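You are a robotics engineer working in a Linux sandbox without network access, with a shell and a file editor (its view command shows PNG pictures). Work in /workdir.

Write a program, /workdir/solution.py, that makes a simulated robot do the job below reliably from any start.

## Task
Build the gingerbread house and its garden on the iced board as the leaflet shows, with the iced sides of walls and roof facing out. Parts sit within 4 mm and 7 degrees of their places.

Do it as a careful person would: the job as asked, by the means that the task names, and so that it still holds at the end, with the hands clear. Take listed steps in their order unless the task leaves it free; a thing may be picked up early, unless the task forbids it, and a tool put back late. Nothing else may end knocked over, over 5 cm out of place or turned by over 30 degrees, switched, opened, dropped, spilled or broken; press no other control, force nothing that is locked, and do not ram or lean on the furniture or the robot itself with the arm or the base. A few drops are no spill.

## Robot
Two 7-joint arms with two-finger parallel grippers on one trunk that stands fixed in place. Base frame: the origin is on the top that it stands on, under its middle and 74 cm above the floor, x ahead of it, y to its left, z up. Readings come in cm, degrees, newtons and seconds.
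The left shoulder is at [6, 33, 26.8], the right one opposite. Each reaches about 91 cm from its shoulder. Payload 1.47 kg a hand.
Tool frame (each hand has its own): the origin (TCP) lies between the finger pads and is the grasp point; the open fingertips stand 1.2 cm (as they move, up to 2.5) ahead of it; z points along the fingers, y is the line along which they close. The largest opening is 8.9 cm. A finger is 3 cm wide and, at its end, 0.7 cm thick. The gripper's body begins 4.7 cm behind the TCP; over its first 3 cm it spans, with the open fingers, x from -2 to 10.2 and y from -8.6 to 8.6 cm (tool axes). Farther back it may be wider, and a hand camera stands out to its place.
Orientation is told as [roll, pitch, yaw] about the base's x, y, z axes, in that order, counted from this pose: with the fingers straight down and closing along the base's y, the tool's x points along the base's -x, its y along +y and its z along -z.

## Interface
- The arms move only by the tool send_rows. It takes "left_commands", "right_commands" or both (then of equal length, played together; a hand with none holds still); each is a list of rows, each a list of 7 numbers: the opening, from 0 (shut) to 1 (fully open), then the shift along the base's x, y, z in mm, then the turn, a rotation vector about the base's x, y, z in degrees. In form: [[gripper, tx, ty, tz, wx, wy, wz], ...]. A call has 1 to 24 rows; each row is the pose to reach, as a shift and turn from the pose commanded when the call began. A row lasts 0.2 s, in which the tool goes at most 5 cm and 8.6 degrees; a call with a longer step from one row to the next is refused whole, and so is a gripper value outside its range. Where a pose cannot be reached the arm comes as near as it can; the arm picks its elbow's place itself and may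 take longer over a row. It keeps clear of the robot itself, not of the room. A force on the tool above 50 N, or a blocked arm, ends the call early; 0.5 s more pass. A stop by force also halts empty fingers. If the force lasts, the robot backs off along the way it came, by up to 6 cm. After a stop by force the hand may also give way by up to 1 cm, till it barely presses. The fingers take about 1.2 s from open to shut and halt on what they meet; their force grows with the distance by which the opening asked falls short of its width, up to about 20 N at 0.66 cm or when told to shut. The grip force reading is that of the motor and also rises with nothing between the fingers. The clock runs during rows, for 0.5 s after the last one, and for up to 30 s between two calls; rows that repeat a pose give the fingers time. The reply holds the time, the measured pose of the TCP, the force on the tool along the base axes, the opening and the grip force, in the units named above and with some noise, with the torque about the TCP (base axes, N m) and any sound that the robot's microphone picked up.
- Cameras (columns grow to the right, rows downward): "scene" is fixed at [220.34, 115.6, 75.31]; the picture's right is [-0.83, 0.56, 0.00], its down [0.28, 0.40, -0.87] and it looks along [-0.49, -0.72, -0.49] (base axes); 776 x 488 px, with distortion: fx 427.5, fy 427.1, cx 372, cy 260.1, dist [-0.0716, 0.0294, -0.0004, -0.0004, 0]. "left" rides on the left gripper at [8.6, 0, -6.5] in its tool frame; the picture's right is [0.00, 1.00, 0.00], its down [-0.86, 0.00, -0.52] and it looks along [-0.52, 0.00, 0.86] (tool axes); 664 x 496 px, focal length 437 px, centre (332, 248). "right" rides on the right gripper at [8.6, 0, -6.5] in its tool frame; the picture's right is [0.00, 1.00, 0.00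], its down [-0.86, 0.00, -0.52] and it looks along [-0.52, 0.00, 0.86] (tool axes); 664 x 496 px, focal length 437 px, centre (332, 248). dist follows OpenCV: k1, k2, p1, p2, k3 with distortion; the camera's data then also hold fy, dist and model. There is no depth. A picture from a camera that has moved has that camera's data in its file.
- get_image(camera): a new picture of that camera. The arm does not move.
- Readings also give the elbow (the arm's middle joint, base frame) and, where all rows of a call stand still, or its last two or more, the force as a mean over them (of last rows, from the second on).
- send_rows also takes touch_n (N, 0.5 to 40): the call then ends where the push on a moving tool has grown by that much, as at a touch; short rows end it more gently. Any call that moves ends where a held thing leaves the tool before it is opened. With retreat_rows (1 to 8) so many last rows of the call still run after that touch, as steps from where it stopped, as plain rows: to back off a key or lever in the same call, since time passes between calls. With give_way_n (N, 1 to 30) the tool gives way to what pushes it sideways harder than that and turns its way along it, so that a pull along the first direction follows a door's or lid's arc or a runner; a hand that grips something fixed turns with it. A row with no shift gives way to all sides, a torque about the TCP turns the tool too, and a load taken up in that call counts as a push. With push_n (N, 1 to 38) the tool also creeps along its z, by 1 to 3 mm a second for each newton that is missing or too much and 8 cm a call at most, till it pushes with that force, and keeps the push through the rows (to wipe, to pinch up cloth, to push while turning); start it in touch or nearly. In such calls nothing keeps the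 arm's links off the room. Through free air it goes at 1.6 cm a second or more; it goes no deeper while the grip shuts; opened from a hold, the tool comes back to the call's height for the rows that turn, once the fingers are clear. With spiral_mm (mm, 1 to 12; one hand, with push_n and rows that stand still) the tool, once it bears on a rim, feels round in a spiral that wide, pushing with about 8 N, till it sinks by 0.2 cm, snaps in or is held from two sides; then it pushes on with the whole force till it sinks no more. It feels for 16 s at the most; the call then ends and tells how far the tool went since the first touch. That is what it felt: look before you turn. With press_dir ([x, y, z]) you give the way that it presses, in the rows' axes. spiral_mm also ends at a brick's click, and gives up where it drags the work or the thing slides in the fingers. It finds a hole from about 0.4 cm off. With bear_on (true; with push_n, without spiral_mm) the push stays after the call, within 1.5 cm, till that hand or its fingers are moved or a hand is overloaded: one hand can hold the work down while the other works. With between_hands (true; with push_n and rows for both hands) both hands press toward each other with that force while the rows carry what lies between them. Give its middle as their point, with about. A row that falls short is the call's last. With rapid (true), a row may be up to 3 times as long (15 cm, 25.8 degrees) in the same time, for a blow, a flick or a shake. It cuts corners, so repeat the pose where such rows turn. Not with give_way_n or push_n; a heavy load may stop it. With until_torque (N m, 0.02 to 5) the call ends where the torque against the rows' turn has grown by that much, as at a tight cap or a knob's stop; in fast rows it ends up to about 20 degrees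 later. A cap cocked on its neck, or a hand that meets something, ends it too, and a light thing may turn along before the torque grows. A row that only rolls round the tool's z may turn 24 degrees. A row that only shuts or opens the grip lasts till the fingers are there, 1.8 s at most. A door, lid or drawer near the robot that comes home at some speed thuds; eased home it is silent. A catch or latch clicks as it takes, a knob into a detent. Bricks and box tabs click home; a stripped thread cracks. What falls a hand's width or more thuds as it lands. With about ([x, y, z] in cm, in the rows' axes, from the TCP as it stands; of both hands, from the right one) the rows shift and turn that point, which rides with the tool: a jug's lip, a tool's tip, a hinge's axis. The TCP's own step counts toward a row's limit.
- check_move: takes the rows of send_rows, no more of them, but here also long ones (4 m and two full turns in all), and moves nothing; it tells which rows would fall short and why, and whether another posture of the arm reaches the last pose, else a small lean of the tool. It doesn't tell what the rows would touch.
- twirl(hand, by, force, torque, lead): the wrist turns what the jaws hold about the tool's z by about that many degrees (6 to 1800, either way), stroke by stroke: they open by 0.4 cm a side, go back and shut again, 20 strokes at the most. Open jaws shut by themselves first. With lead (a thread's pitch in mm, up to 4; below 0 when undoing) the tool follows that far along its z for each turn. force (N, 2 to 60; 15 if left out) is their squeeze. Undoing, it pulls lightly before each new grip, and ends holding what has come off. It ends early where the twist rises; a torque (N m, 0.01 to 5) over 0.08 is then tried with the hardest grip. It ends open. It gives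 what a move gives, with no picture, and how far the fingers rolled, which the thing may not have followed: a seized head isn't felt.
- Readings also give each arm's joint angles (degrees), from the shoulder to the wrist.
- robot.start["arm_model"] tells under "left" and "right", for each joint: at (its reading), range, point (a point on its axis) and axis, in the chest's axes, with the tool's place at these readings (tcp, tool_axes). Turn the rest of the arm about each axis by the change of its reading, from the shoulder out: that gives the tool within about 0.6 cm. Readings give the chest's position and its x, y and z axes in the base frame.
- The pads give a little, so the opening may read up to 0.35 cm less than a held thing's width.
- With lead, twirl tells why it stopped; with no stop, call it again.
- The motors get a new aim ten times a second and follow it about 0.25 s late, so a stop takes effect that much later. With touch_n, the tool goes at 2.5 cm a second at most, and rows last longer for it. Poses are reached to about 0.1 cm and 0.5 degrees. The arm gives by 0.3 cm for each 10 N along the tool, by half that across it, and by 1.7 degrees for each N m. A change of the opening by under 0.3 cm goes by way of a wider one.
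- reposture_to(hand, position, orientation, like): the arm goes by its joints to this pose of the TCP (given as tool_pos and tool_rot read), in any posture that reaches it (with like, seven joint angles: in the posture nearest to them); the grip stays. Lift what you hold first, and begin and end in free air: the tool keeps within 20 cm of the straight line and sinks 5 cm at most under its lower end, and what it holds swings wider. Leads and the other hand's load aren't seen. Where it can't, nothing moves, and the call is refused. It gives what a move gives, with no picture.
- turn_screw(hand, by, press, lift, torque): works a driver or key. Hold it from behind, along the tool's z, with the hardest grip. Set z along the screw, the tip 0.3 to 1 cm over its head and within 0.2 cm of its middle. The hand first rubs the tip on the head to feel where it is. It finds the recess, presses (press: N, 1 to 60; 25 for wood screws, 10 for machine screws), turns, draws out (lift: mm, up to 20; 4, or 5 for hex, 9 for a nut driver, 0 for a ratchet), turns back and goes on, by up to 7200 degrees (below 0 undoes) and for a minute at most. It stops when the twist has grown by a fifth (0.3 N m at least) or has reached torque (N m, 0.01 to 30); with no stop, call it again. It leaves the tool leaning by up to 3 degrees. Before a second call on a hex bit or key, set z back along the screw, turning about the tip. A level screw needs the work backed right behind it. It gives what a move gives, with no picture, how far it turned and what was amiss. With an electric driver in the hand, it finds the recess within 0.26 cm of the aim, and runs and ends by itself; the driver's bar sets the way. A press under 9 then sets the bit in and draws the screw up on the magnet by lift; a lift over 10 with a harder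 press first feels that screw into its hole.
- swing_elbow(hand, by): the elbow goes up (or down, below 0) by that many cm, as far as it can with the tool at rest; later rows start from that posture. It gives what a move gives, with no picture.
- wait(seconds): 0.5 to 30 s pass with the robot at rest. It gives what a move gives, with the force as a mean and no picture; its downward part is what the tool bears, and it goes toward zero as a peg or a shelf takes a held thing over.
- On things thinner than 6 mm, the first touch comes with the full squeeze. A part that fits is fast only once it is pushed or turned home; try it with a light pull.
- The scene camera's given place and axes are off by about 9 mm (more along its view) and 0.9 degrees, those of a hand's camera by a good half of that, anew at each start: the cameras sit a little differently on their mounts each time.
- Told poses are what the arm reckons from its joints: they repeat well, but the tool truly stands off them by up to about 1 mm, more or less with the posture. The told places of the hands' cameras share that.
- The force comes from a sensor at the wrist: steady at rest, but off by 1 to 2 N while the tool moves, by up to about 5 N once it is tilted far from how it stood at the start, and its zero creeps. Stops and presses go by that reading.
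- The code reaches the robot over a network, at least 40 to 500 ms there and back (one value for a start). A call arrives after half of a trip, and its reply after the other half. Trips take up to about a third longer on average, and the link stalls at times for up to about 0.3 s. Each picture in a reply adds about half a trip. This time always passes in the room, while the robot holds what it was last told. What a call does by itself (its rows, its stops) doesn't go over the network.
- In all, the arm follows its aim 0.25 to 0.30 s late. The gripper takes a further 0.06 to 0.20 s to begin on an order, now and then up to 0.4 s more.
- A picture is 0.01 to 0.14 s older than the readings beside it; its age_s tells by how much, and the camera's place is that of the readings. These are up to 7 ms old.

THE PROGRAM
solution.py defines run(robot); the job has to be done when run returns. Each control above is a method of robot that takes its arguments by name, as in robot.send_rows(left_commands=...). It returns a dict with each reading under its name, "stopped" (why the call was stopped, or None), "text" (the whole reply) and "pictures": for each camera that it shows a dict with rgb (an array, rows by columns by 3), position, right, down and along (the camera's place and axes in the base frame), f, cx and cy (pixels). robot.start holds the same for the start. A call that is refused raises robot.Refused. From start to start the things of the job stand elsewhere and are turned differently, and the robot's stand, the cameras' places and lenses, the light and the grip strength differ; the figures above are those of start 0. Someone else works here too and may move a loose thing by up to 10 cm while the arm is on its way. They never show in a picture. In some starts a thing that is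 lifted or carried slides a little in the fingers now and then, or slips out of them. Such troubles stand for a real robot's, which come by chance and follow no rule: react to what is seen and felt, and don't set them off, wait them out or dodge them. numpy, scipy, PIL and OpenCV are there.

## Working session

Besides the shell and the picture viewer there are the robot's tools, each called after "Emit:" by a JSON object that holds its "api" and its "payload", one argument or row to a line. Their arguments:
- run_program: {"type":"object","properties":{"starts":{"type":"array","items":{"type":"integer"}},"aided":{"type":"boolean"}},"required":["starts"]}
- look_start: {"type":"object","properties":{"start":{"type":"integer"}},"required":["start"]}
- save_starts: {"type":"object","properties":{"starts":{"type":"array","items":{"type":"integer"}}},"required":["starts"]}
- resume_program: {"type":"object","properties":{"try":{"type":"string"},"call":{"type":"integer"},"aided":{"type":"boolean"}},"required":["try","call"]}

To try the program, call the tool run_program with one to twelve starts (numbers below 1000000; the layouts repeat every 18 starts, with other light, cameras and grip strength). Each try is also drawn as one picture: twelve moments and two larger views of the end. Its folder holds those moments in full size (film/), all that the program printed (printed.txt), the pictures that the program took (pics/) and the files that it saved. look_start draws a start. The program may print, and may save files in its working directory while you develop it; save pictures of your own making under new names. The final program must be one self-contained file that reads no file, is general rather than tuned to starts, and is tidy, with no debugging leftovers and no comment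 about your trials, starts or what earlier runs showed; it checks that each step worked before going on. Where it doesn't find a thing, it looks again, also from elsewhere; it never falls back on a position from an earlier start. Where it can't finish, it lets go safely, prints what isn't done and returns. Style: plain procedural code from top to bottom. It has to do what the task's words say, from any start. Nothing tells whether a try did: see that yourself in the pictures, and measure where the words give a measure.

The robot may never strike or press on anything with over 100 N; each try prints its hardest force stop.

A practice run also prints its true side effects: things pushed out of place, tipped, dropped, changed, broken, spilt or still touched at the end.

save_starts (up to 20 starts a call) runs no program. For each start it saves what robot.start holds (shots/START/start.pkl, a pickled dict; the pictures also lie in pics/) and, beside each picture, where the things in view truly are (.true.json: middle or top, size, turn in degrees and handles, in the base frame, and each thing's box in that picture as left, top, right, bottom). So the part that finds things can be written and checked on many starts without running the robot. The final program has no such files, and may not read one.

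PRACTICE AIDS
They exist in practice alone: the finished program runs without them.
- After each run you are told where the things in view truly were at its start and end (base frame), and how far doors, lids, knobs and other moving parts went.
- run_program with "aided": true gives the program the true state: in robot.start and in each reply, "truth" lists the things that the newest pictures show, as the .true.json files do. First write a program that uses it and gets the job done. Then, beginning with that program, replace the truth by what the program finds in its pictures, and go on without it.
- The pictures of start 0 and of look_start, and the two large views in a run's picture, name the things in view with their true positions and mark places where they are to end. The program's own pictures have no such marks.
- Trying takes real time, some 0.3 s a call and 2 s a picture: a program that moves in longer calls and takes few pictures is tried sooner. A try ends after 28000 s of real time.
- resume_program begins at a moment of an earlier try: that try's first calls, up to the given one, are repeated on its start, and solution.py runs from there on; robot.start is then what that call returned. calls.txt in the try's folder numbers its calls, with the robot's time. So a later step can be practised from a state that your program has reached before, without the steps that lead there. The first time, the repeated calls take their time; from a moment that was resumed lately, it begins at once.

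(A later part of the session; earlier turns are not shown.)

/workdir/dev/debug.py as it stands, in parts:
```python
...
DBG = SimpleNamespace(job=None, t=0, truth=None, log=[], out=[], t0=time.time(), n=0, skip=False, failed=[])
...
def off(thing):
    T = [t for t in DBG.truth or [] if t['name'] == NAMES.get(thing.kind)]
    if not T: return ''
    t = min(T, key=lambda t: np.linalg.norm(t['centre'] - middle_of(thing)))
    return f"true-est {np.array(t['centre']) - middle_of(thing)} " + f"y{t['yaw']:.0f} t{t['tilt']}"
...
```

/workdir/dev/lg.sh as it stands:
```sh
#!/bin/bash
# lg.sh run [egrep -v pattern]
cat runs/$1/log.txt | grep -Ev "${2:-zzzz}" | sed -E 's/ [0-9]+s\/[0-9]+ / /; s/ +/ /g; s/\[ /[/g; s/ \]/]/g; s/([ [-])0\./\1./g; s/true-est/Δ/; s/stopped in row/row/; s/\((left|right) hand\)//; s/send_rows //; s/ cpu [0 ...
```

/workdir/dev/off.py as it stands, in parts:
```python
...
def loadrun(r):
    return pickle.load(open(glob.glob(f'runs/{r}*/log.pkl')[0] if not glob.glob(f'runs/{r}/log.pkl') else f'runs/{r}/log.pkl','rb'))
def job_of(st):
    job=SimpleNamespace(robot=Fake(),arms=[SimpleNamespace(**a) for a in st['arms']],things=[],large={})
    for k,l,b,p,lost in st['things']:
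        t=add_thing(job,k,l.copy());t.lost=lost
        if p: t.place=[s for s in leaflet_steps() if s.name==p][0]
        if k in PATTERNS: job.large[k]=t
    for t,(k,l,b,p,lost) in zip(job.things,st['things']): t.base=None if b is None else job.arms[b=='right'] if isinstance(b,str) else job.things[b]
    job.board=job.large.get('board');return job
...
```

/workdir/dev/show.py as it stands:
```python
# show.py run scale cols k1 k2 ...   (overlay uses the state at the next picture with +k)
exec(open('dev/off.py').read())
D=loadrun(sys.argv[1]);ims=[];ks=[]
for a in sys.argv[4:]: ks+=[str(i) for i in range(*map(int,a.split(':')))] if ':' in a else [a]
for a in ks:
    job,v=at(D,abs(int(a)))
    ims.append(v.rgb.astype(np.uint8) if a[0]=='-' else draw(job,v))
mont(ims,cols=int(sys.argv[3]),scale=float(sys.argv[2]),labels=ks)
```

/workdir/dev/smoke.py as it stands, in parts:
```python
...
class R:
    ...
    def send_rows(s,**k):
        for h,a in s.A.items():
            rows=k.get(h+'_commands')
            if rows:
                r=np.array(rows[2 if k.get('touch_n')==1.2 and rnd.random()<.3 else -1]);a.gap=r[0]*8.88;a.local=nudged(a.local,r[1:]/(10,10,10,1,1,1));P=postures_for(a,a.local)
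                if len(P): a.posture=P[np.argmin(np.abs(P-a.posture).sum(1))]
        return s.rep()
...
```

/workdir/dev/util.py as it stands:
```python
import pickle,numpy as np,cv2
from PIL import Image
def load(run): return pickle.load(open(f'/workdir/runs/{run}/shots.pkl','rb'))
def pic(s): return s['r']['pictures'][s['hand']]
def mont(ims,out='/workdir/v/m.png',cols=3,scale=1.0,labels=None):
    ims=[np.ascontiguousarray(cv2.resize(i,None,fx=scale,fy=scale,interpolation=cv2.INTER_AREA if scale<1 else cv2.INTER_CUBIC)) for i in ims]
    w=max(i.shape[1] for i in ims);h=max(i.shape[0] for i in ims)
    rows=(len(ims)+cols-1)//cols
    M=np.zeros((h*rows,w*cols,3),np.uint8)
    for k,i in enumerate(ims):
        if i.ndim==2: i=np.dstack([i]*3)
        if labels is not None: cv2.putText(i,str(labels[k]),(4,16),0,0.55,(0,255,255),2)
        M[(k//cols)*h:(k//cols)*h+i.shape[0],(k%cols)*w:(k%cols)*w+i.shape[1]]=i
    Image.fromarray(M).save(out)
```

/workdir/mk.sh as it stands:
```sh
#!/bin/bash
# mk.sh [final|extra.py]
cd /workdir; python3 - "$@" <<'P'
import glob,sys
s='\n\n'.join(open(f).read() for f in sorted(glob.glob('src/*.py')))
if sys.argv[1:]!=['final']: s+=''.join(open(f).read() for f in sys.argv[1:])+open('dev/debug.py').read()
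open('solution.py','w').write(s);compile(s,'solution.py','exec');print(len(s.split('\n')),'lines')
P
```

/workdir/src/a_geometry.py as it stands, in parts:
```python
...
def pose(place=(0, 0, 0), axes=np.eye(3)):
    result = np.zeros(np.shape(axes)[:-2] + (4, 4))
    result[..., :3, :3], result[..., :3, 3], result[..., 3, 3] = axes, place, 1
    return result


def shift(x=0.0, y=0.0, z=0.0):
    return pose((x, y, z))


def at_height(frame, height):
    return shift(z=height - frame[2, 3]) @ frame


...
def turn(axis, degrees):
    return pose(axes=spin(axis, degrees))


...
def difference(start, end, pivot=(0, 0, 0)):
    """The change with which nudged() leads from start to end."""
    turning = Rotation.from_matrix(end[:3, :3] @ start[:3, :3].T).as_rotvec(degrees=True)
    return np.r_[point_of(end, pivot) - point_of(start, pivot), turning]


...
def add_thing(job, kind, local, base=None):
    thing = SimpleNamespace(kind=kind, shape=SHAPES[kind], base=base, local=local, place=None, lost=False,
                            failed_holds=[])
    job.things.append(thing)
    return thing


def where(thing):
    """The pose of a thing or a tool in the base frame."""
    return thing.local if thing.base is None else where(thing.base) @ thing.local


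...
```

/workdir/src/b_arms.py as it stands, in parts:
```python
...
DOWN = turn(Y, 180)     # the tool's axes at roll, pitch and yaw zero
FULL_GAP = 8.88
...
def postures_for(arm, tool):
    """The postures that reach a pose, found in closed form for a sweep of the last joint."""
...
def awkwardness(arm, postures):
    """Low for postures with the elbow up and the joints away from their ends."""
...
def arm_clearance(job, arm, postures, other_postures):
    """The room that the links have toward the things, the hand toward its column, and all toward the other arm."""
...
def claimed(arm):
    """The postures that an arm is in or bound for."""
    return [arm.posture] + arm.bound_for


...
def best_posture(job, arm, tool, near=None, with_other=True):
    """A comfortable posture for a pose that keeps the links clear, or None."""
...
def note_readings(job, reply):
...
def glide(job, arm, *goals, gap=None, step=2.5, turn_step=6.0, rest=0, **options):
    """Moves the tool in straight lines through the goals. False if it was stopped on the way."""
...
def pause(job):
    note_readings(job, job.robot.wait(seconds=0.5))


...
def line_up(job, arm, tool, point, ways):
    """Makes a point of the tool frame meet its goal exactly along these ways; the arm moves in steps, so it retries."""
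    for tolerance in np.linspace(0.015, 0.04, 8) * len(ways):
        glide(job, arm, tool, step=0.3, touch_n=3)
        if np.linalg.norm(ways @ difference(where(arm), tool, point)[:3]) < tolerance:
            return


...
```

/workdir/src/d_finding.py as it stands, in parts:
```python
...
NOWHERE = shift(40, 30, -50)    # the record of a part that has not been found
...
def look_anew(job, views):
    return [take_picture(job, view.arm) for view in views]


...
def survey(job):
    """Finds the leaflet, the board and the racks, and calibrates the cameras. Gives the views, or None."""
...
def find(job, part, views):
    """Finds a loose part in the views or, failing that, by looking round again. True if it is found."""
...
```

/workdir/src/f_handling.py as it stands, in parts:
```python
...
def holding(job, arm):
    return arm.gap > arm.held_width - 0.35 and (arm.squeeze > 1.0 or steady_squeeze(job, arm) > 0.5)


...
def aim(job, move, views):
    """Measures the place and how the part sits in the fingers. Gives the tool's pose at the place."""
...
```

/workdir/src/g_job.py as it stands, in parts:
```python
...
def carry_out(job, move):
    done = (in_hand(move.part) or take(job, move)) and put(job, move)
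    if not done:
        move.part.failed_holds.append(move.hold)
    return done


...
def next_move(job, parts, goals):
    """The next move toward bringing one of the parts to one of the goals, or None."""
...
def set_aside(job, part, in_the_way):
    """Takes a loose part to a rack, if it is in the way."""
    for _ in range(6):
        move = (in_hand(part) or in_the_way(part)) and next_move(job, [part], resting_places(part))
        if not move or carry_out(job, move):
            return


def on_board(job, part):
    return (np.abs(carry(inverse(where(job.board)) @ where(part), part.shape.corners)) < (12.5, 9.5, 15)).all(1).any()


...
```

```bash
cd /workdir && python3 - <<'E'
import pickle,glob
for f in sorted(glob.glob('runs/02[489]_*/log.pkl')):
    D=pickle.load(open(f,'rb'));out={}
    for l in D['log'][-12:]:
        for t in l['truth'] or []:
            if t['name']=='candy cane': out[tuple(round(x) for x in t['centre'][:2])]=t['tilt']
    print(f[5:16],out)
print(t)
E
cat > dev/e27.py <<'E'


def build(job, steps):
    views = survey(job); robot = job.robot; out = open('cane.txt', 'w')
    loose = [add_thing(job, kind, NOWHERE) for kind in ("chimney", "cane", "cane")]
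    for part in loose: part.lost = not find(job, part, views)
    for part in loose: set_aside(job, part, lambda one: on_board(job, one))
    sr = robot.send_rows; R = {}
    def s2(**k):
        r = sr(**k); R['r'] = r; return r
    robot.send_rows = s2
    spot = [s for s in steps if s.kind == 'cane'][0]
    def note(arm, tool, f0):
        pause(job); return f'z{where(arm)[2, 3] - tool[2, 3]:.2f} F{np.round(arm.force - f0, 1)} '
    def trials(job, move, views):
        arm, part, above = move.arm, move.part, where(move.arm); lift = move.spot.lift
        out.write(f'{move.spot.base} hold cost {move.hold.cost} closing {where(arm)[:3, 1]} z {where(arm)[:3, 2]}\n')
        for method in ('push', 'spiral'):
          for e in (0.12, 0.25):
            for d in (X, -X, Y, -Y):
                tool = aim(job, move, views); D = (tool @ part.local)[:3, :3] @ d; T = pose(e * D) @ tool
                glide(job, arm, shift(z=move.hover) @ T); glide(job, arm, shift(z=lift + 0.5) @ T, step=0.4, touch_n=3)
                line_up(job, arm, shift(z=lift + 0.25) @ T, part.local[:3, 3], [X, Y]); pause(job); f0 = arm.force
                s = f'{method} {np.round(difference(tool, where(arm), part.local[:3, 3])[:2], 2)} {off(part)[8:]} | '
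                for force in (1.2, 2, 2) if method == 'push' else (1.2,):
                    glide(job, arm, at_height(where(arm), tool[2, 3] - 0.15), step=0.1, touch_n=force); s += note(arm, tool, f0)
                    if where(arm)[2, 3] - tool[2, 3] < 0.2: break
                if method == 'spiral' and where(arm)[2, 3] - tool[2, 3] > 0.2:
                    t0 = DBG.t
                    note_readings(job, robot.send_rows(**{arm.hand + '_commands': [[arm.asked_gap / FULL_GAP, 0, 0, 0, 0, 0, 0]] * 2}, push_n=4, spiral_mm=4, press_dir=[0, 0, -1]))
                    txt = ' '.join(l for l in R['r']['text'].split('\n') if not l.startswith(('left_', 'right_', 'chest', 'time', 'truth')))[:200]
                    s += f'{DBG.t - t0:.0f}s ' + note(arm, tool, f0) + f'{np.round(difference(tool, where(arm))[:2], 2)} ' + txt
                glide(job, arm, at_height(where(arm), tool[2, 3] + move.hover), above, step=1.2)
                views = look_anew(job, views); out.write(s + '\n'); out.flush()
                if not holding(job, arm): return False
        return _insert(job, move, views)
    _insert = insert; globals()['insert'] = trials
    for _ in range(2):
        move = next_move(job, loose[1:], [spot])
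        if not move or not carry_out(job, move): break
E
./mk.sh dev/e27.py
```

```text
024_start10 {(37, -15): 5, (36, 8): 1}
024_start11 {(38, 8): 5, (60, 7): 5}
024_start14 {(44, -26): 5, (43, -3): 5}
024_start15 {(54, 31): 73, (42, -4): 5}
024_start16 {(58, 3): 5, (35, -2): 5}
024_start2/ {(39, 4): 5, (40, -19): 5}
024_start7/ {(38, -14): 5, (37, 8): 5}
024_start8/ {(36, 20): 90, (9, 16): 5}
028_start0/ {(41, -7): 5, (36, 16): 5}
028_start10 {(60, 8): 90, (30, 34): 90}
028_start12 {(30, 38): 90, (25, 44): 90}
028_start15 {(63, 35): 90, (22, 37): 90}
028_start17 {(37, 0): 5, (60, -2): 5}
028_start3/ {(41, -14): 5, (40, 8): 2}
028_start6/ {(51, 32): 5, (47, 10): 5}
028_start8/ {(36, 20): 90, (10, 16): 6}
029_start20 {(39, 4): 5, (40, -19): 5}
029_start21 {(41, -14): 5, (38, 39): 90}
029_start24 {(50, 32): 6, (47, 10): 5}
029_start26 {(28, -2): 5, (44, -18): 5}
029_start29 {(38, 8): 5, (60, 7): 5}
029_start30 {(38, -18): 5, (35, 4): 5}
029_start32 {(43, -26): 5, (43, -3): 5}
029_start33 {(44, 18): 5, (42, -4): 5}
{'name': 'gumdrop', 'centre': [55.4, 0.0, 2.1], 'size': [1.8, 1.8, 2.9], 'yaw': -52.0, 'tilt': 0, 'foot_top_z': [0.6, 3.5]}
2084 lines
```

Emit:
{"api": "run_program", "payload": {
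  "starts": [30,20],
  "aided": true
}}

```text
start 30: the program ran to its end; ended at 467 s after 305 calls; force stops 0; side effects: none; picture: runs/031_start30/film.png
truly, at the start (base frame, cm): iced board middle [42.1, -6.2, 0.9], turned 97.0 degrees; gable with doorway middle [41.3, -44.1, 6.2], turned 81.0 degrees; gable with window middle [33.9, -42.9, 6.2], turned 81.0 degrees; red door cookie middle [45.0, 29.5, 3.2], turned 90.0 degrees; chimney cookie middle [17.2, 42.2, 2.1], turned 23.0 degrees; side wall cookie middle [49.2, -45.3, 3.8], turned 81.0 degrees; roof cookie middle [43.4, -30.2, 4.4], turned 81.0 degrees; tree cookie with a foot middle [44.5, 16.5, 3.6], turned 90.0 degrees; tree cookie with a tip middle [38.5, 16.5, 3.8], turned 90.0 degrees; candy cane middle [29.8, 38.5, 0.5], turned 78.0 degrees; side wall cookie middle [51.3, -31.5, 3.8], turned 81.0 degrees; roof cookie middle [36.0, -29.1, 4.4], turned 81.0 degrees; tree cookie with a foot middle [44.5, 23.0, 3.6], turned 90.0 degrees; tree cookie with a tip middle [38.5, 23.0, 3.8], turned 90.0 degrees; candy cane middle [25.2, 43.9, 0.5], turned 48.0 degrees; gumdrop middle [53.5, 23.0, 3.3], turned 90.0 degrees
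truly, at the end (base frame, cm): iced board middle [42.1, -6.1, 0.9], turned 96.0 degrees; gable with doorway middle [41.3, -44.1, 6.2], turned 81.0 degrees; gable with window middle [33.9, -42.9, 6.2], turned 81.0 degrees; red door cookie middle [45.0, 29.5, 3.2], turned 90.0 degrees; chimney cookie middle [17.2, 42.2, 2.1], turned 23.0 degrees; side wall cookie middle [49.2, -45.3, 3.8], turned 81.0 degrees; roof cookie middle [43.4, -30.2, 4.4], turned 81.0 degrees; tree cookie with a foot middle [44.5, 16.5, 3.6], turned 90.0 degrees; tree cookie with a tip middle [38.5, 16.5, 3.8], turned 90.0 degrees; candy cane middle [29.8, 38.5, 0.5], turned 78.0 degrees; side wall cookie middle [51.3, -31.5, 3.8], turned 81.0 degrees; roof cookie middle [36.0, -29.1, 4.4], turned 81.0 degrees; tree cookie with a foot middle [44.5, 23.0, 3.6], turned 90.0 degrees; tree cookie with a tip middle [38.5, 23.0, 3.8], turned 90.0 degrees; candy cane middle [37.3, -18.6, 2.3], turned -78.0 degrees; gumdrop middle [53.5, 23.0, 3.3], turned 90.0 degrees
Not done: gable with the window, left wall, right wall, gable with the doorway, door, left roof, right roof, chimney, left tree foot, right tree foot, left tree tip, right tree tip, left candy cane, right candy cane, gumdrop 1, gumdrop 2, gumdrop 3, gumdrop 4
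[305 467s/908 p63] END

start 20: the program ran to its end; ended at 326 s after 223 calls; force stops 0; side effects: none; picture: runs/031_start20/film.png
truly, at the start (base frame, cm): iced board middle [45.0, -7.2, 0.9], turned 92.0 degrees; gable with doorway middle [42.2, -44.2, 6.2], turned 89.0 degrees; gable with window middle [34.8, -44.0, 6.2], turned 89.0 degrees; red door cookie middle [45.8, 30.2, 3.2], turned 85.0 degrees; chimney cookie middle [26.2, 36.4, 2.1], turned -10.0 degrees; side wall cookie middle [50.2, -44.4, 3.8], turned 89.0 degrees; roof cookie middle [42.6, -30.2, 4.4], turned 89.0 degrees; tree cookie with a foot middle [44.2, 17.3, 3.6], turned 85.0 degrees; tree cookie with a tip middle [38.2, 17.8, 3.8], turned 85.0 degrees; candy cane middle [58.6, 13.8, 0.5], turned 156.0 degrees; side wall cookie middle [50.6, -30.4, 3.8], turned 89.0 degrees; roof cookie middle [35.1, -30.1, 4.4], turned 89.0 degrees; tree cookie with a foot middle [44.7, 23.7, 3.6], turned 85.0 degrees; tree cookie with a tip middle [38.8, 24.3, 3.8], turned 85.0 degrees; candy cane middle [27.7, 31.0, 0.5], turned -112.0 degrees; gumdrop middle [53.7, 22.9, 3.3], turned 85.0 degrees
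truly, at the end (base frame, cm): iced board middle [45.0, -7.2, 0.9], turned 92.0 degrees; gable with doorway middle [42.2, -44.2, 6.2], turned 89.0 degrees; gable with window middle [34.8, -44.0, 6.2], turned 89.0 degrees; red door cookie middle [45.8, 30.2, 3.2], turned 85.0 degrees; chimney cookie middle [26.2, 36.4, 2.1], turned -10.0 degrees; side wall cookie middle [50.2, -44.4, 3.8], turned 89.0 degrees; roof cookie middle [42.6, -30.2, 4.4], turned 89.0 degrees; tree cookie with a foot middle [44.2, 17.3, 3.6], turned 85.0 degrees; tree cookie with a tip middle [38.2, 17.8, 3.8], turned 85.0 degrees; candy cane middle [58.6, 13.8, 0.5], turned 156.0 degrees; side wall cookie middle [50.6, -30.4, 3.8], turned 89.0 degrees; roof cookie middle [35.1, -30.1, 4.4], turned 89.0 degrees; tree cookie with a foot middle [44.7, 23.7, 3.6], turned 85.0 degrees; tree cookie with a tip middle [38.8, 24.3, 3.8], turned 85.0 degrees; candy cane middle [41.1, 36.5, 4.6], turned 6.0 degrees; gumdrop middle [53.7, 22.9, 3.3], turned 85.0 degrees
Not done: gable with the window, left wall, right wall, gable with the doorway, door, left roof, right roof, chimney, left tree foot, right tree foot, left tree tip, right tree tip, left candy cane, right candy cane, gumdrop 1, gumdrop 2, gumdrop 3, gumdrop 4
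[223 326s/570 p44] END
```

```bash
cd /workdir && cat runs/031_start30/cane.txt runs/031_start20/cane.txt | sed -E 's/ +/ /g; s/\[ /[/g; s/ \]/]/g; s/([ [-])0\./\1./g'; dev/lg.sh 031_start20 "fit_deck|line_up" | tail -22
```

```text
board hold cost 1.0 closing [.11 -.99 .] z [-.7 -.08 -.71]
push [-.01 -.1] [.07 .05 .03] y-84 t0 | z1.08 F[. .2 .2] z1.06 F[. . -.3] z1.03 F[.1 .1 .1] 
push [-.01 .15] [.06 .11 .05] y-84 t0 | z1.16 F[. -.2 .5] z1.16 F[.1 -.2 .9] z1.15 F[-.2 .1 .8] 
push [.08 .] [.07 .06 .08] y-84 t0 | z1.02 F[-.3 -.5 .] z-.05 F[. -.4 .1] 
push [-.12 -.02] [.04 .06 .01] y-84 t1 | z1.15 F[-.2 .1 .2] z1.06 F[.9 -.3 .4] z0.02 F[-.2 -.1 .8] 
push [.02 -.26] [.03 .01 .09] y-83 t0 | z1.16 F[.1 -.3 .4] z1.16 F[-.2 -.1 1.5] z1.16 F[. -.3 1.2] 
push [-.05 .29] [-.04 .07 .02] y-83 t1 | z1.16 F[-.1 .4 .4] z1.15 F[-.2 .1 1.3] z1.15 F[-.5 .2 1.4] 
push [.28 .02] [-.02 .06 .07] y-84 t0 | z1.16 F[.4 -.1 .1] z1.16 F[-.1 .1 .1] z1.15 F[-.2 .3 .5] 
push [-.27 -.03] [.03 .09 .02] y-83 t1 | z1.19 F[.4 .3 .5] z1.18 F[.2 .1 1.2] z1.18 F[.1 .4 1.4] 
spiral [.01 -.12] [.03 .07 .11] y-83 t0 | z1.03 F[-.3 .3 -.2] 19s z-.44 F[-.1 .5 3.1] [-.01 -.05] left joints allow a turn about the tool's z of: [240.0, -130.0] the left tool went since the first touch: [-.03, -.01, -.38]
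spiral [. .09] [.24 .2 .3] y-63 t3 | z0.92 F[-.2 -.1 .] 19s z-.69 F[.1 .1 2.9] [.04 .06] left joints allow a turn about the tool's z of: [240.0, -130.0] the left tool went since the first touch: [-.02, -.08, -.45]
spiral [.14 .03] [.55 .24 .48] y-48 t3 | z0.72 F[.2 -.1 .6] 17s z0.31 F[.2 3. 2.9] [-.4 -.58] left joints allow a turn about the tool's z of: [240.0, -130.0] the left tool went since the first touch: [-.54, -.59, -.38] the left upper arm leant on something, up to 7 N
spiral [-.1 -.01] [.29 .26 .91] y-43 t19 | z0.37 F[-.2 -.1 .8] 17s z-.43 F[-1.8 -.7 4.1] [-.18 .44] left joints allow a turn about the tool's z of: [240.0, -130.0] the left tool went since the first touch: [-.11, .43, -.74]
spiral [.05 -.26] [.21 .21 1.08] y-55 t42 | z-.13 F[.3 -.3 .1] 
spiral [. .28] [.27 .27 1.02] y-55 t42 | z-.13 F[.5 .3 -.1] 
spiral [.26 .01] [.33 .26 .96] y-56 t43 | z-.14 F[-.1 -.4 .] 
spiral [-.26 -.02] [.34 .26 .8] y-55 t43 | z-.12 F[.2 -.1 .4] 
garden rack hold cost .2 closing [-1. .09 -.] z [-.09 -.96 -.26]
push [.07 -.07] [-.04 . .01] y-5 t0 | z1.03 F[.3 -.3 -.2] z-.01 F[. -.5 .2] 
push [-.11 -.05] [-.02 .07 .13] y-6 t0 | z1.01 F[-.1 .1 .] z-.07 F[.3 .3 1.9] 
push [.01 .13] [-.04 -. .06] y-6 t0 | z-.01 F[.1 -.6 .3] 
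push [.04 -.08] [-.08 -.01 .08] y-5 t0 | z-.00 F[.2 -.1 .6] 
push [.26 -.01] [-.01 .02 .07] y-5 t0 | z1.19 F[-.2 -.1 .4] z1.19 F[-.1 .1 .4] z1.19 F[-.1 -.1 .3] 
push [-.24 .04] [.01 -. .09] y-5 t0 | z1.22 F[. . .2] z1.21 F[-.1 . .5] z1.21 F[-.1 -.1 .5] 
push [.04 .27] [.02 -.05 .1] y-5 t0 | z1.19 F[-.3 .4 .3] z1.19 F[-.3 .4 .4] z1.19 F[-.3 .5 .4] 
push [-.01 -.16] [-.05 -. .17] y-5 t0 | z1.14 F[.4 .1 .3] z-.01 F[.6 . .6] 
spiral [.12 -.02] [-.08 .05 .1] y-5 t0 | z1.12 F[.1 . -.3] 13s z-.50 F[-.2 .6 -.4] [-.26 .1] left joints allow a turn about the tool's z of: [80.0, -360.0] the left tool went since the first touch: [-.37, .17, -.5] stopped in row 2 (left hand): the held thing left the tool; the commanded p
[138 p32] stop left [40.05 39.08 5.53] [1.3 -.1 1.3] .97 10.90 row 16 
[142 p34] hold [33 34] 68/86 82/89 [-. -.01 -.44] Δ [-.09 .02 .05] y-5 t1
[150 p34] stop left [40.39 39.15 6.71] [1.4 -.2 .8] .97 10.60 row 4 
[152 p34] stop left [40.39 39.15 6.71] [1.4 -.3 1.1] .97 11.60 row 3 
[154 p34] stop left [40.39 39.15 6.71] [1.6 .0 .9] .97 10.50 row 2 
[158 p36] hold [35 36] 66/85 82/88 [-. -.02 -.27] Δ [-.05 .04 .13] y-5 t0
[169 p36] stop left [39.93 39.19 6.71] [1.4 .0 .9] .97 10.90 row 4 
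[171 p36] stop left [39.93 39.19 6.7] [1.5 -.3 .8] .97 11.20 row 2 
[173 p36] stop left [39.93 39.19 6.7] [1.4 -.1 1.1] .97 10.80 row 2 
[177 p38] hold [37 38] 67/87 81/88 [-.04 -.02 -.24] Δ [-.03 -.03 .15] y-5 t1
[184 p38] stop left [40.16 39.34 6.69] [1.4 .2 .9] .97 11.20 row 5 
[186 p38] stop left [40.16 39.34 6.69] [1.3 .1 .8] .97 11.00 row 3 
[188 p38] stop left [40.16 39.34 6.69] [1.3 .2 1.1] .97 11.20 row 3 
[192 p40] hold [39 40] 71/87 81/88 [-.01 .02 -.06] Δ [-.07 .02 .09] y-5 t0
[204 p40] stop left [40.11 39.0 6.63] [1.5 .2 .4] .97 10.10 row 6 
[206 p40] stop left [40.08 38.98 5.48] [1.5 -.1 1.1] .97 10.70 row 13 
[210 p42] hold [41 42] 68/86 82/87 [-.03 -.14 -1.58] Δ [-.02 -.02 .16] y-5 t2
[215 p42] stop left [40.22 39.15 6.54] [1.3 -.1 .6] .97 10.90 row 6 
[217 p42] stop left [39.82 39.29 4.92] [1.3 .4 .8] .53 .00 row 2 : the held thing left the tool 
[221 p44] holding False .53 .00
[222 p44] put False Δ [.45 -.08 4.12] y6 t7
[223 p44] END
```

```bash
cd /workdir && dev/lg.sh 029_start29 "fit_deck|line_up" | awk '/^\[84[0-9]/{f=1} f{print} /^\[89[0-9]/{exit}'; dev/lg.sh 029_start30 "fit_deck|line_up" | awk '/^\[755/{f=1} f{print} /^\[77[1-9]/{exit}'; python3 dev/show.py 029_start29 0.6 3 162 163 164 165 169 170
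```

```text
[840 p159] stop left [59.22 9.52 7.34] [-.3 .1 1.2] .96 15.00 row 7 
[840 p159] push_home False [. -.04 .98]
[843 p161] hold [160 161] 39/64 54/85 [.02 -.04 -.01] Δ [-.11 .07 .12] y-3 t0
[850 p161] stop left [59.27 9.38 6.22] [-.7 .2 1.6] .96 14.80 row 16 
[850 p161] push_home True [-.01 -.04 -.14]
[852 p163] hold [162 163] 12/32 39/52 [-.03 .04 .04] Δ [-.15 .11 .11] y-3 t1
[858 p165] REFUSED reposture_to it found no way there; nothing moved
[860 p165] put True Δ [.12 -.37 -.1] y-3 t5
[860 p165] fit seen_at cane [164 165] 129/155 [.4 -.43 -.23 1.72 4.25 -.02] Δ [-.27 .06 .12] y-3 t5
[864 p167] fit seen_at cane [166 167] 74/148 [.38 -.14 -.21 -.68 -1.35 1.08] Δ [-.26 -.23 .11] y-3 t5
[864 p167] agree settle cane [166 167] 92/148
[864 p167] fit settle cane [166 167] 74/142 [-.01 -.11 -. .01 . -1.92] Δ [-.46 -.1 .55] y-3 t5
[864 p167] agree settle cane [166 167] 58/142
[864 p167] pin_down cane True [60.86 7. 4.05] [-. . 1.] Δ [-.46 -.1 .55] y-3 t5
[864 p167] sits_right False Δ [-.46 -.1 .55] y-3 t5
[864 p167] next_move ===== right candy cane right candy cane left w .96 .00 .00 .50 gap 2.36 2.36 hover 2.20
[867 p168] fit still_there cane [168] 87/100 [-.3 -.14 .08 2.02 -5.35 1.3] Δ [-.17 .04 .48] y-3 t5
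[871 p169] agree reach_round cane [169] 101/112
[874 p169] grip True calls 3 .96 .51 13.60 | 14(+1.7)
[875 p169] take True 14.10 Δ [-.17 -.01 .54] y-4 t5
[879 p171] hold [171 170] 27/57 1/46 [.14 -.01 -.32] Δ [-.29 .09 .49] y-3 t9
[886 p171] stop left [59.68 6.91 9.08] [-.5 .4 1.3] .96 13.90 row 11 
[887 p171] stop left [59.71 6.91 9.06] [-.6 .6 1.6] .96 13.40 row 4 
[888 p171] stop left [59.71 6.91 9.06] [-.8 .5 2.0] .96 13.70 row 3 
[888 p171] push_home False [.07 -.07 .54]
[891 p173] hold [172 173] 42/73 6/45 [.26 -.02 .17] Δ [-.48 .04 .45] y-3 t10
[755 p138] put True Δ [-.28 -.19 -.02] y-150 t7
[755 p138] next_move ===== right candy cane right candy cane left w .96 .50 .50 1.79 gap 2.36 2.36 hover 2.20
[758 p139] fit still_there cane [139] 55/103 [-.16 -.16 -.08 3.1 -2.71 -.18] Δ [-.17 -.04 .11] y-150 t7
[764 p139] grip True calls 3 .97 .51 19.40 | 19
[765 p139] take True 18.60 Δ [-.12 -.1 .15] y-150 t7
[769 p141] hold [141 140] 28/53 28/41 [.16 -.28 -2.65] Δ [.02 -.19 -.17] y97 t3
[770 p141] put False Δ [.02 -.17 -.18] y97 t3
[770 p141] next_move ===== None garden rack1.2 left w .96 .00 .00 1.14 gap None 2.36 hover 2.20
[774 p143] hold [143 142] 24/35 52/61 [-.17 .13 .19] Δ [.03 .02 .02] y-120 t0
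```

View /workdir/v/m.png

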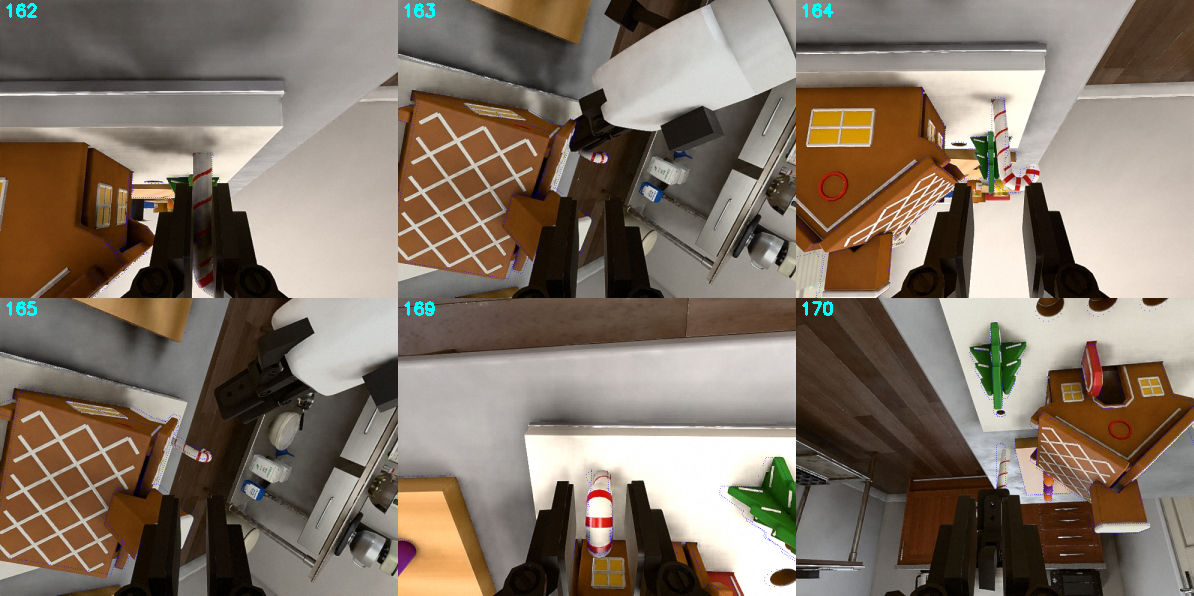

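```bash
cd /workdir && cat > dev/t22.py <<'E'
exec(open('dev/off.py').read())
D=loadrun('029_start26')
j=job_of(D['log'][89]['state']);arm=j.arms[1];left=j.arms[0]
left.posture=job_of(D['log'][80]['state']).arms[0].posture
left.posture=np.array([31.5, -49.7, -38.4, 117.3, -29.3, 103.4, 86.8])
print('swing',arm.swing,left.swing)
for bound in ([],[np.array([39.7,-17.9,10.8,155.1,4.9,42.6,1.6]),np.array([38.17,34.41,6.96,89.61,-4.82,56.22,2.])]):
  left.bound_for=bound;side=-1
  for offset, yaw in product(((24, 19, 12), (31, 25, 10), (28, 4, 16),(40,10,12)), (-90, 0)):
    spot = arm.points[0] + np.multiply(offset, (1, side, 1));tool=pose(spot) @ turn(Z, side * yaw) @ DOWN
    q=best_posture(j,arm,tool,arm.posture);P=postures_for(arm,tool);b=P[np.argmin(awkwardness(arm,P))]
    print(offset,yaw,q,b,awkwardness(arm,b),arm_clearance(j,arm,[b],claimed(left)))
for k in (30,36,47,54,61,68,75,82,97,104,111,118,125,179):print(k,D['log'][k]['state']['arms'][1]['posture'],D['log'][k]['state']['arms'][1]['local'][:3,3])
E
python3 dev/t22.py
```

```text
swing 10 -165
(24, 19, 12) -90 [-27.91 -32.08  -7.04 119.62  -3.73  92.26  56.  ] [ 10.35 -39.74 -30.2  118.69 -18.89  96.63  74.  ] [1.04] -5.471737670905654
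(24, 19, 12) 0 [-42.35 -31.78   2.67 119.64   1.41  92.11 140.  ] [ 10.35 -39.72 -30.2  118.68 -18.88  96.62 164.  ] [1.78] -5.463910902502249
(31, 25, 10) -90 [-34.59 -15.1   -3.63 109.61  -0.95  85.47  52.  ] [ 12.24 -21.37 -40.93 109.19 -13.83  87.36  64.  ] [0.97] 0.26652535776551645
(31, 25, 10) 0 [-15.99 -16.09 -19.13 109.54  -5.23  85.73 146.  ] [ 12.24 -21.35 -40.93 109.18 -13.81  87.36 154.  ] [1.65] 0.27519803018803657
(28, 4, 16) -90 [-46.67 -37.98  22.05 113.38  13.67 102.17  64.  ] [ 10.11 -34.5  -10.92 113.83  -6.25 100.12  90.  ] [0.72] -1.197266881619413
(28, 4, 16) 0 [-21.46 -34.02   8.01 113.87   4.54  99.86 166.  ] [  38.39  -40.14  -25.9   113.06  -16.83  103.54 -166.  ] [1.88] -3.7484669487163487
(40, 10, 12) -90 [ 10.08 -12.66 -20.66 103.07  -4.43  88.8   80.  ] [ 10.08 -12.66 -20.66 103.07  -4.43  88.8   80.  ] [0.48] 3.0
(40, 10, 12) 0 [-13.91 -11.7   -0.12 103.1   -0.02  88.61 166.  ] [  72.44  -36.49  -59.24  101.04  -31.09   98.31 -166.  ] [3.31] 1.1461327644342134
(24, 19, 12) -90 [-27.91 -32.08  -7.04 119.62  -3.73  92.26  56.  ] [ 10.35 -39.74 -30.2  118.69 -18.89  96.63  74.  ] [1.04] -5.471737670905654
(24, 19, 12) 0 [-42.35 -31.78   2.67 119.64   1.41  92.11 140.  ] [ 10.35 -39.72 -30.2  118.68 -18.88  96.62 164.  ] [1.78] -5.463910902502249
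(31, 25, 10) -90 [-34.59 -15.1   -3.63 109.61  -0.95  85.47  52.  ] [ 12.24 -21.37 -40.93 109.19 -13.83  87.36  64.  ] [0.97] 0.26652535776551645
(31, 25, 10) 0 [-15.99 -16.09 -19.13 109.54  -5.23  85.73 146.  ] [ 12.24 -21.35 -40.93 109.18 -13.81  87.36 154.  ] [1.65] 0.27519803018803657
(28, 4, 16) -90 [-46.67 -37.98  22.05 113.38  13.67 102.17  64.  ] [ 10.11 -34.5  -10.92 113.83  -6.25 100.12  90.  ] [0.72] -1.197266881619413
(28, 4, 16) 0 [-21.46 -34.02   8.01 113.87   4.54  99.86 166.  ] [  38.39  -40.14  -25.9   113.06  -16.83  103.54 -166.  ] [1.88] -3.7484669487163487
(40, 10, 12) -90 [ 10.08 -12.66 -20.66 103.07  -4.43  88.8   80.  ] [ 10.08 -12.66 -20.66 103.07  -4.43  88.8   80.  ] [0.48] 3.0
(40, 10, 12) 0 [-13.91 -11.7   -0.12 103.1   -0.02  88.61 166.  ] [  72.44  -36.49  -59.24  101.04  -31.09   98.31 -166.  ] [3.31] 1.1461327644342134
30 [ 37.4 -15.7  -0.3 144.7  -0.2  50.9 -98. ] [ 34.92 -11.14  16.26]
36 [  12.9   45.7  -16.1   69.3   12.2   66.6 -128.1] [ 72.31 -29.89  12.39]
47 [18.6 31.2 -5.6 91.9  3.3 57.  67.6] [ 64.43 -18.36  12.37]
54 [ 13.2  28.2 -17.8  89.9   8.9  63.2  48.7] [ 65.67 -34.21  17.08]
61 [ 54.1  11.5  16.3 124.7  16.7  39.4 102.2] [19.71 15.44 11.94]
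68 [ 13.9  16.3  -3.  111.5   0.4  51.9  66.1] [ 57.86 -23.04  13.98]
75 [  9.8  11.9  -9.9 117.1  16.4  60.7  46.2] [ 52.51 -28.41  13.79]
82 [ 71.3  17.5  13.4 116.4   9.9  62.3  34.7] [ 6.33 11.85 10.04]
97 [ 41.7   7.4  21.3 128.6  -3.6  44.5 -69.5] [26.94  7.8  11.58]
104 [ 55.7  11.2  14.7 123.6  -3.7  45.4 -62. ] [22.4  12.37 11.5 ]
111 [  79.6  -59.3  -35.7  110.   -35.   118.6 -139.3] [ 33.99 -36.91  42.83]
118 [ 61.7   4.6  14.5 133.4  -1.9  42.1 -57.4] [16.51  9.52 10.71]
125 [ 44.6  12.9   5.8 117.3  -1.6  50.1   5.9] [38.18  5.64 13.3 ]
179 [ 64.2  24.6   2.4 103.4  -1.5  51.8  22.3] [28.72 18.67 11.68]
```

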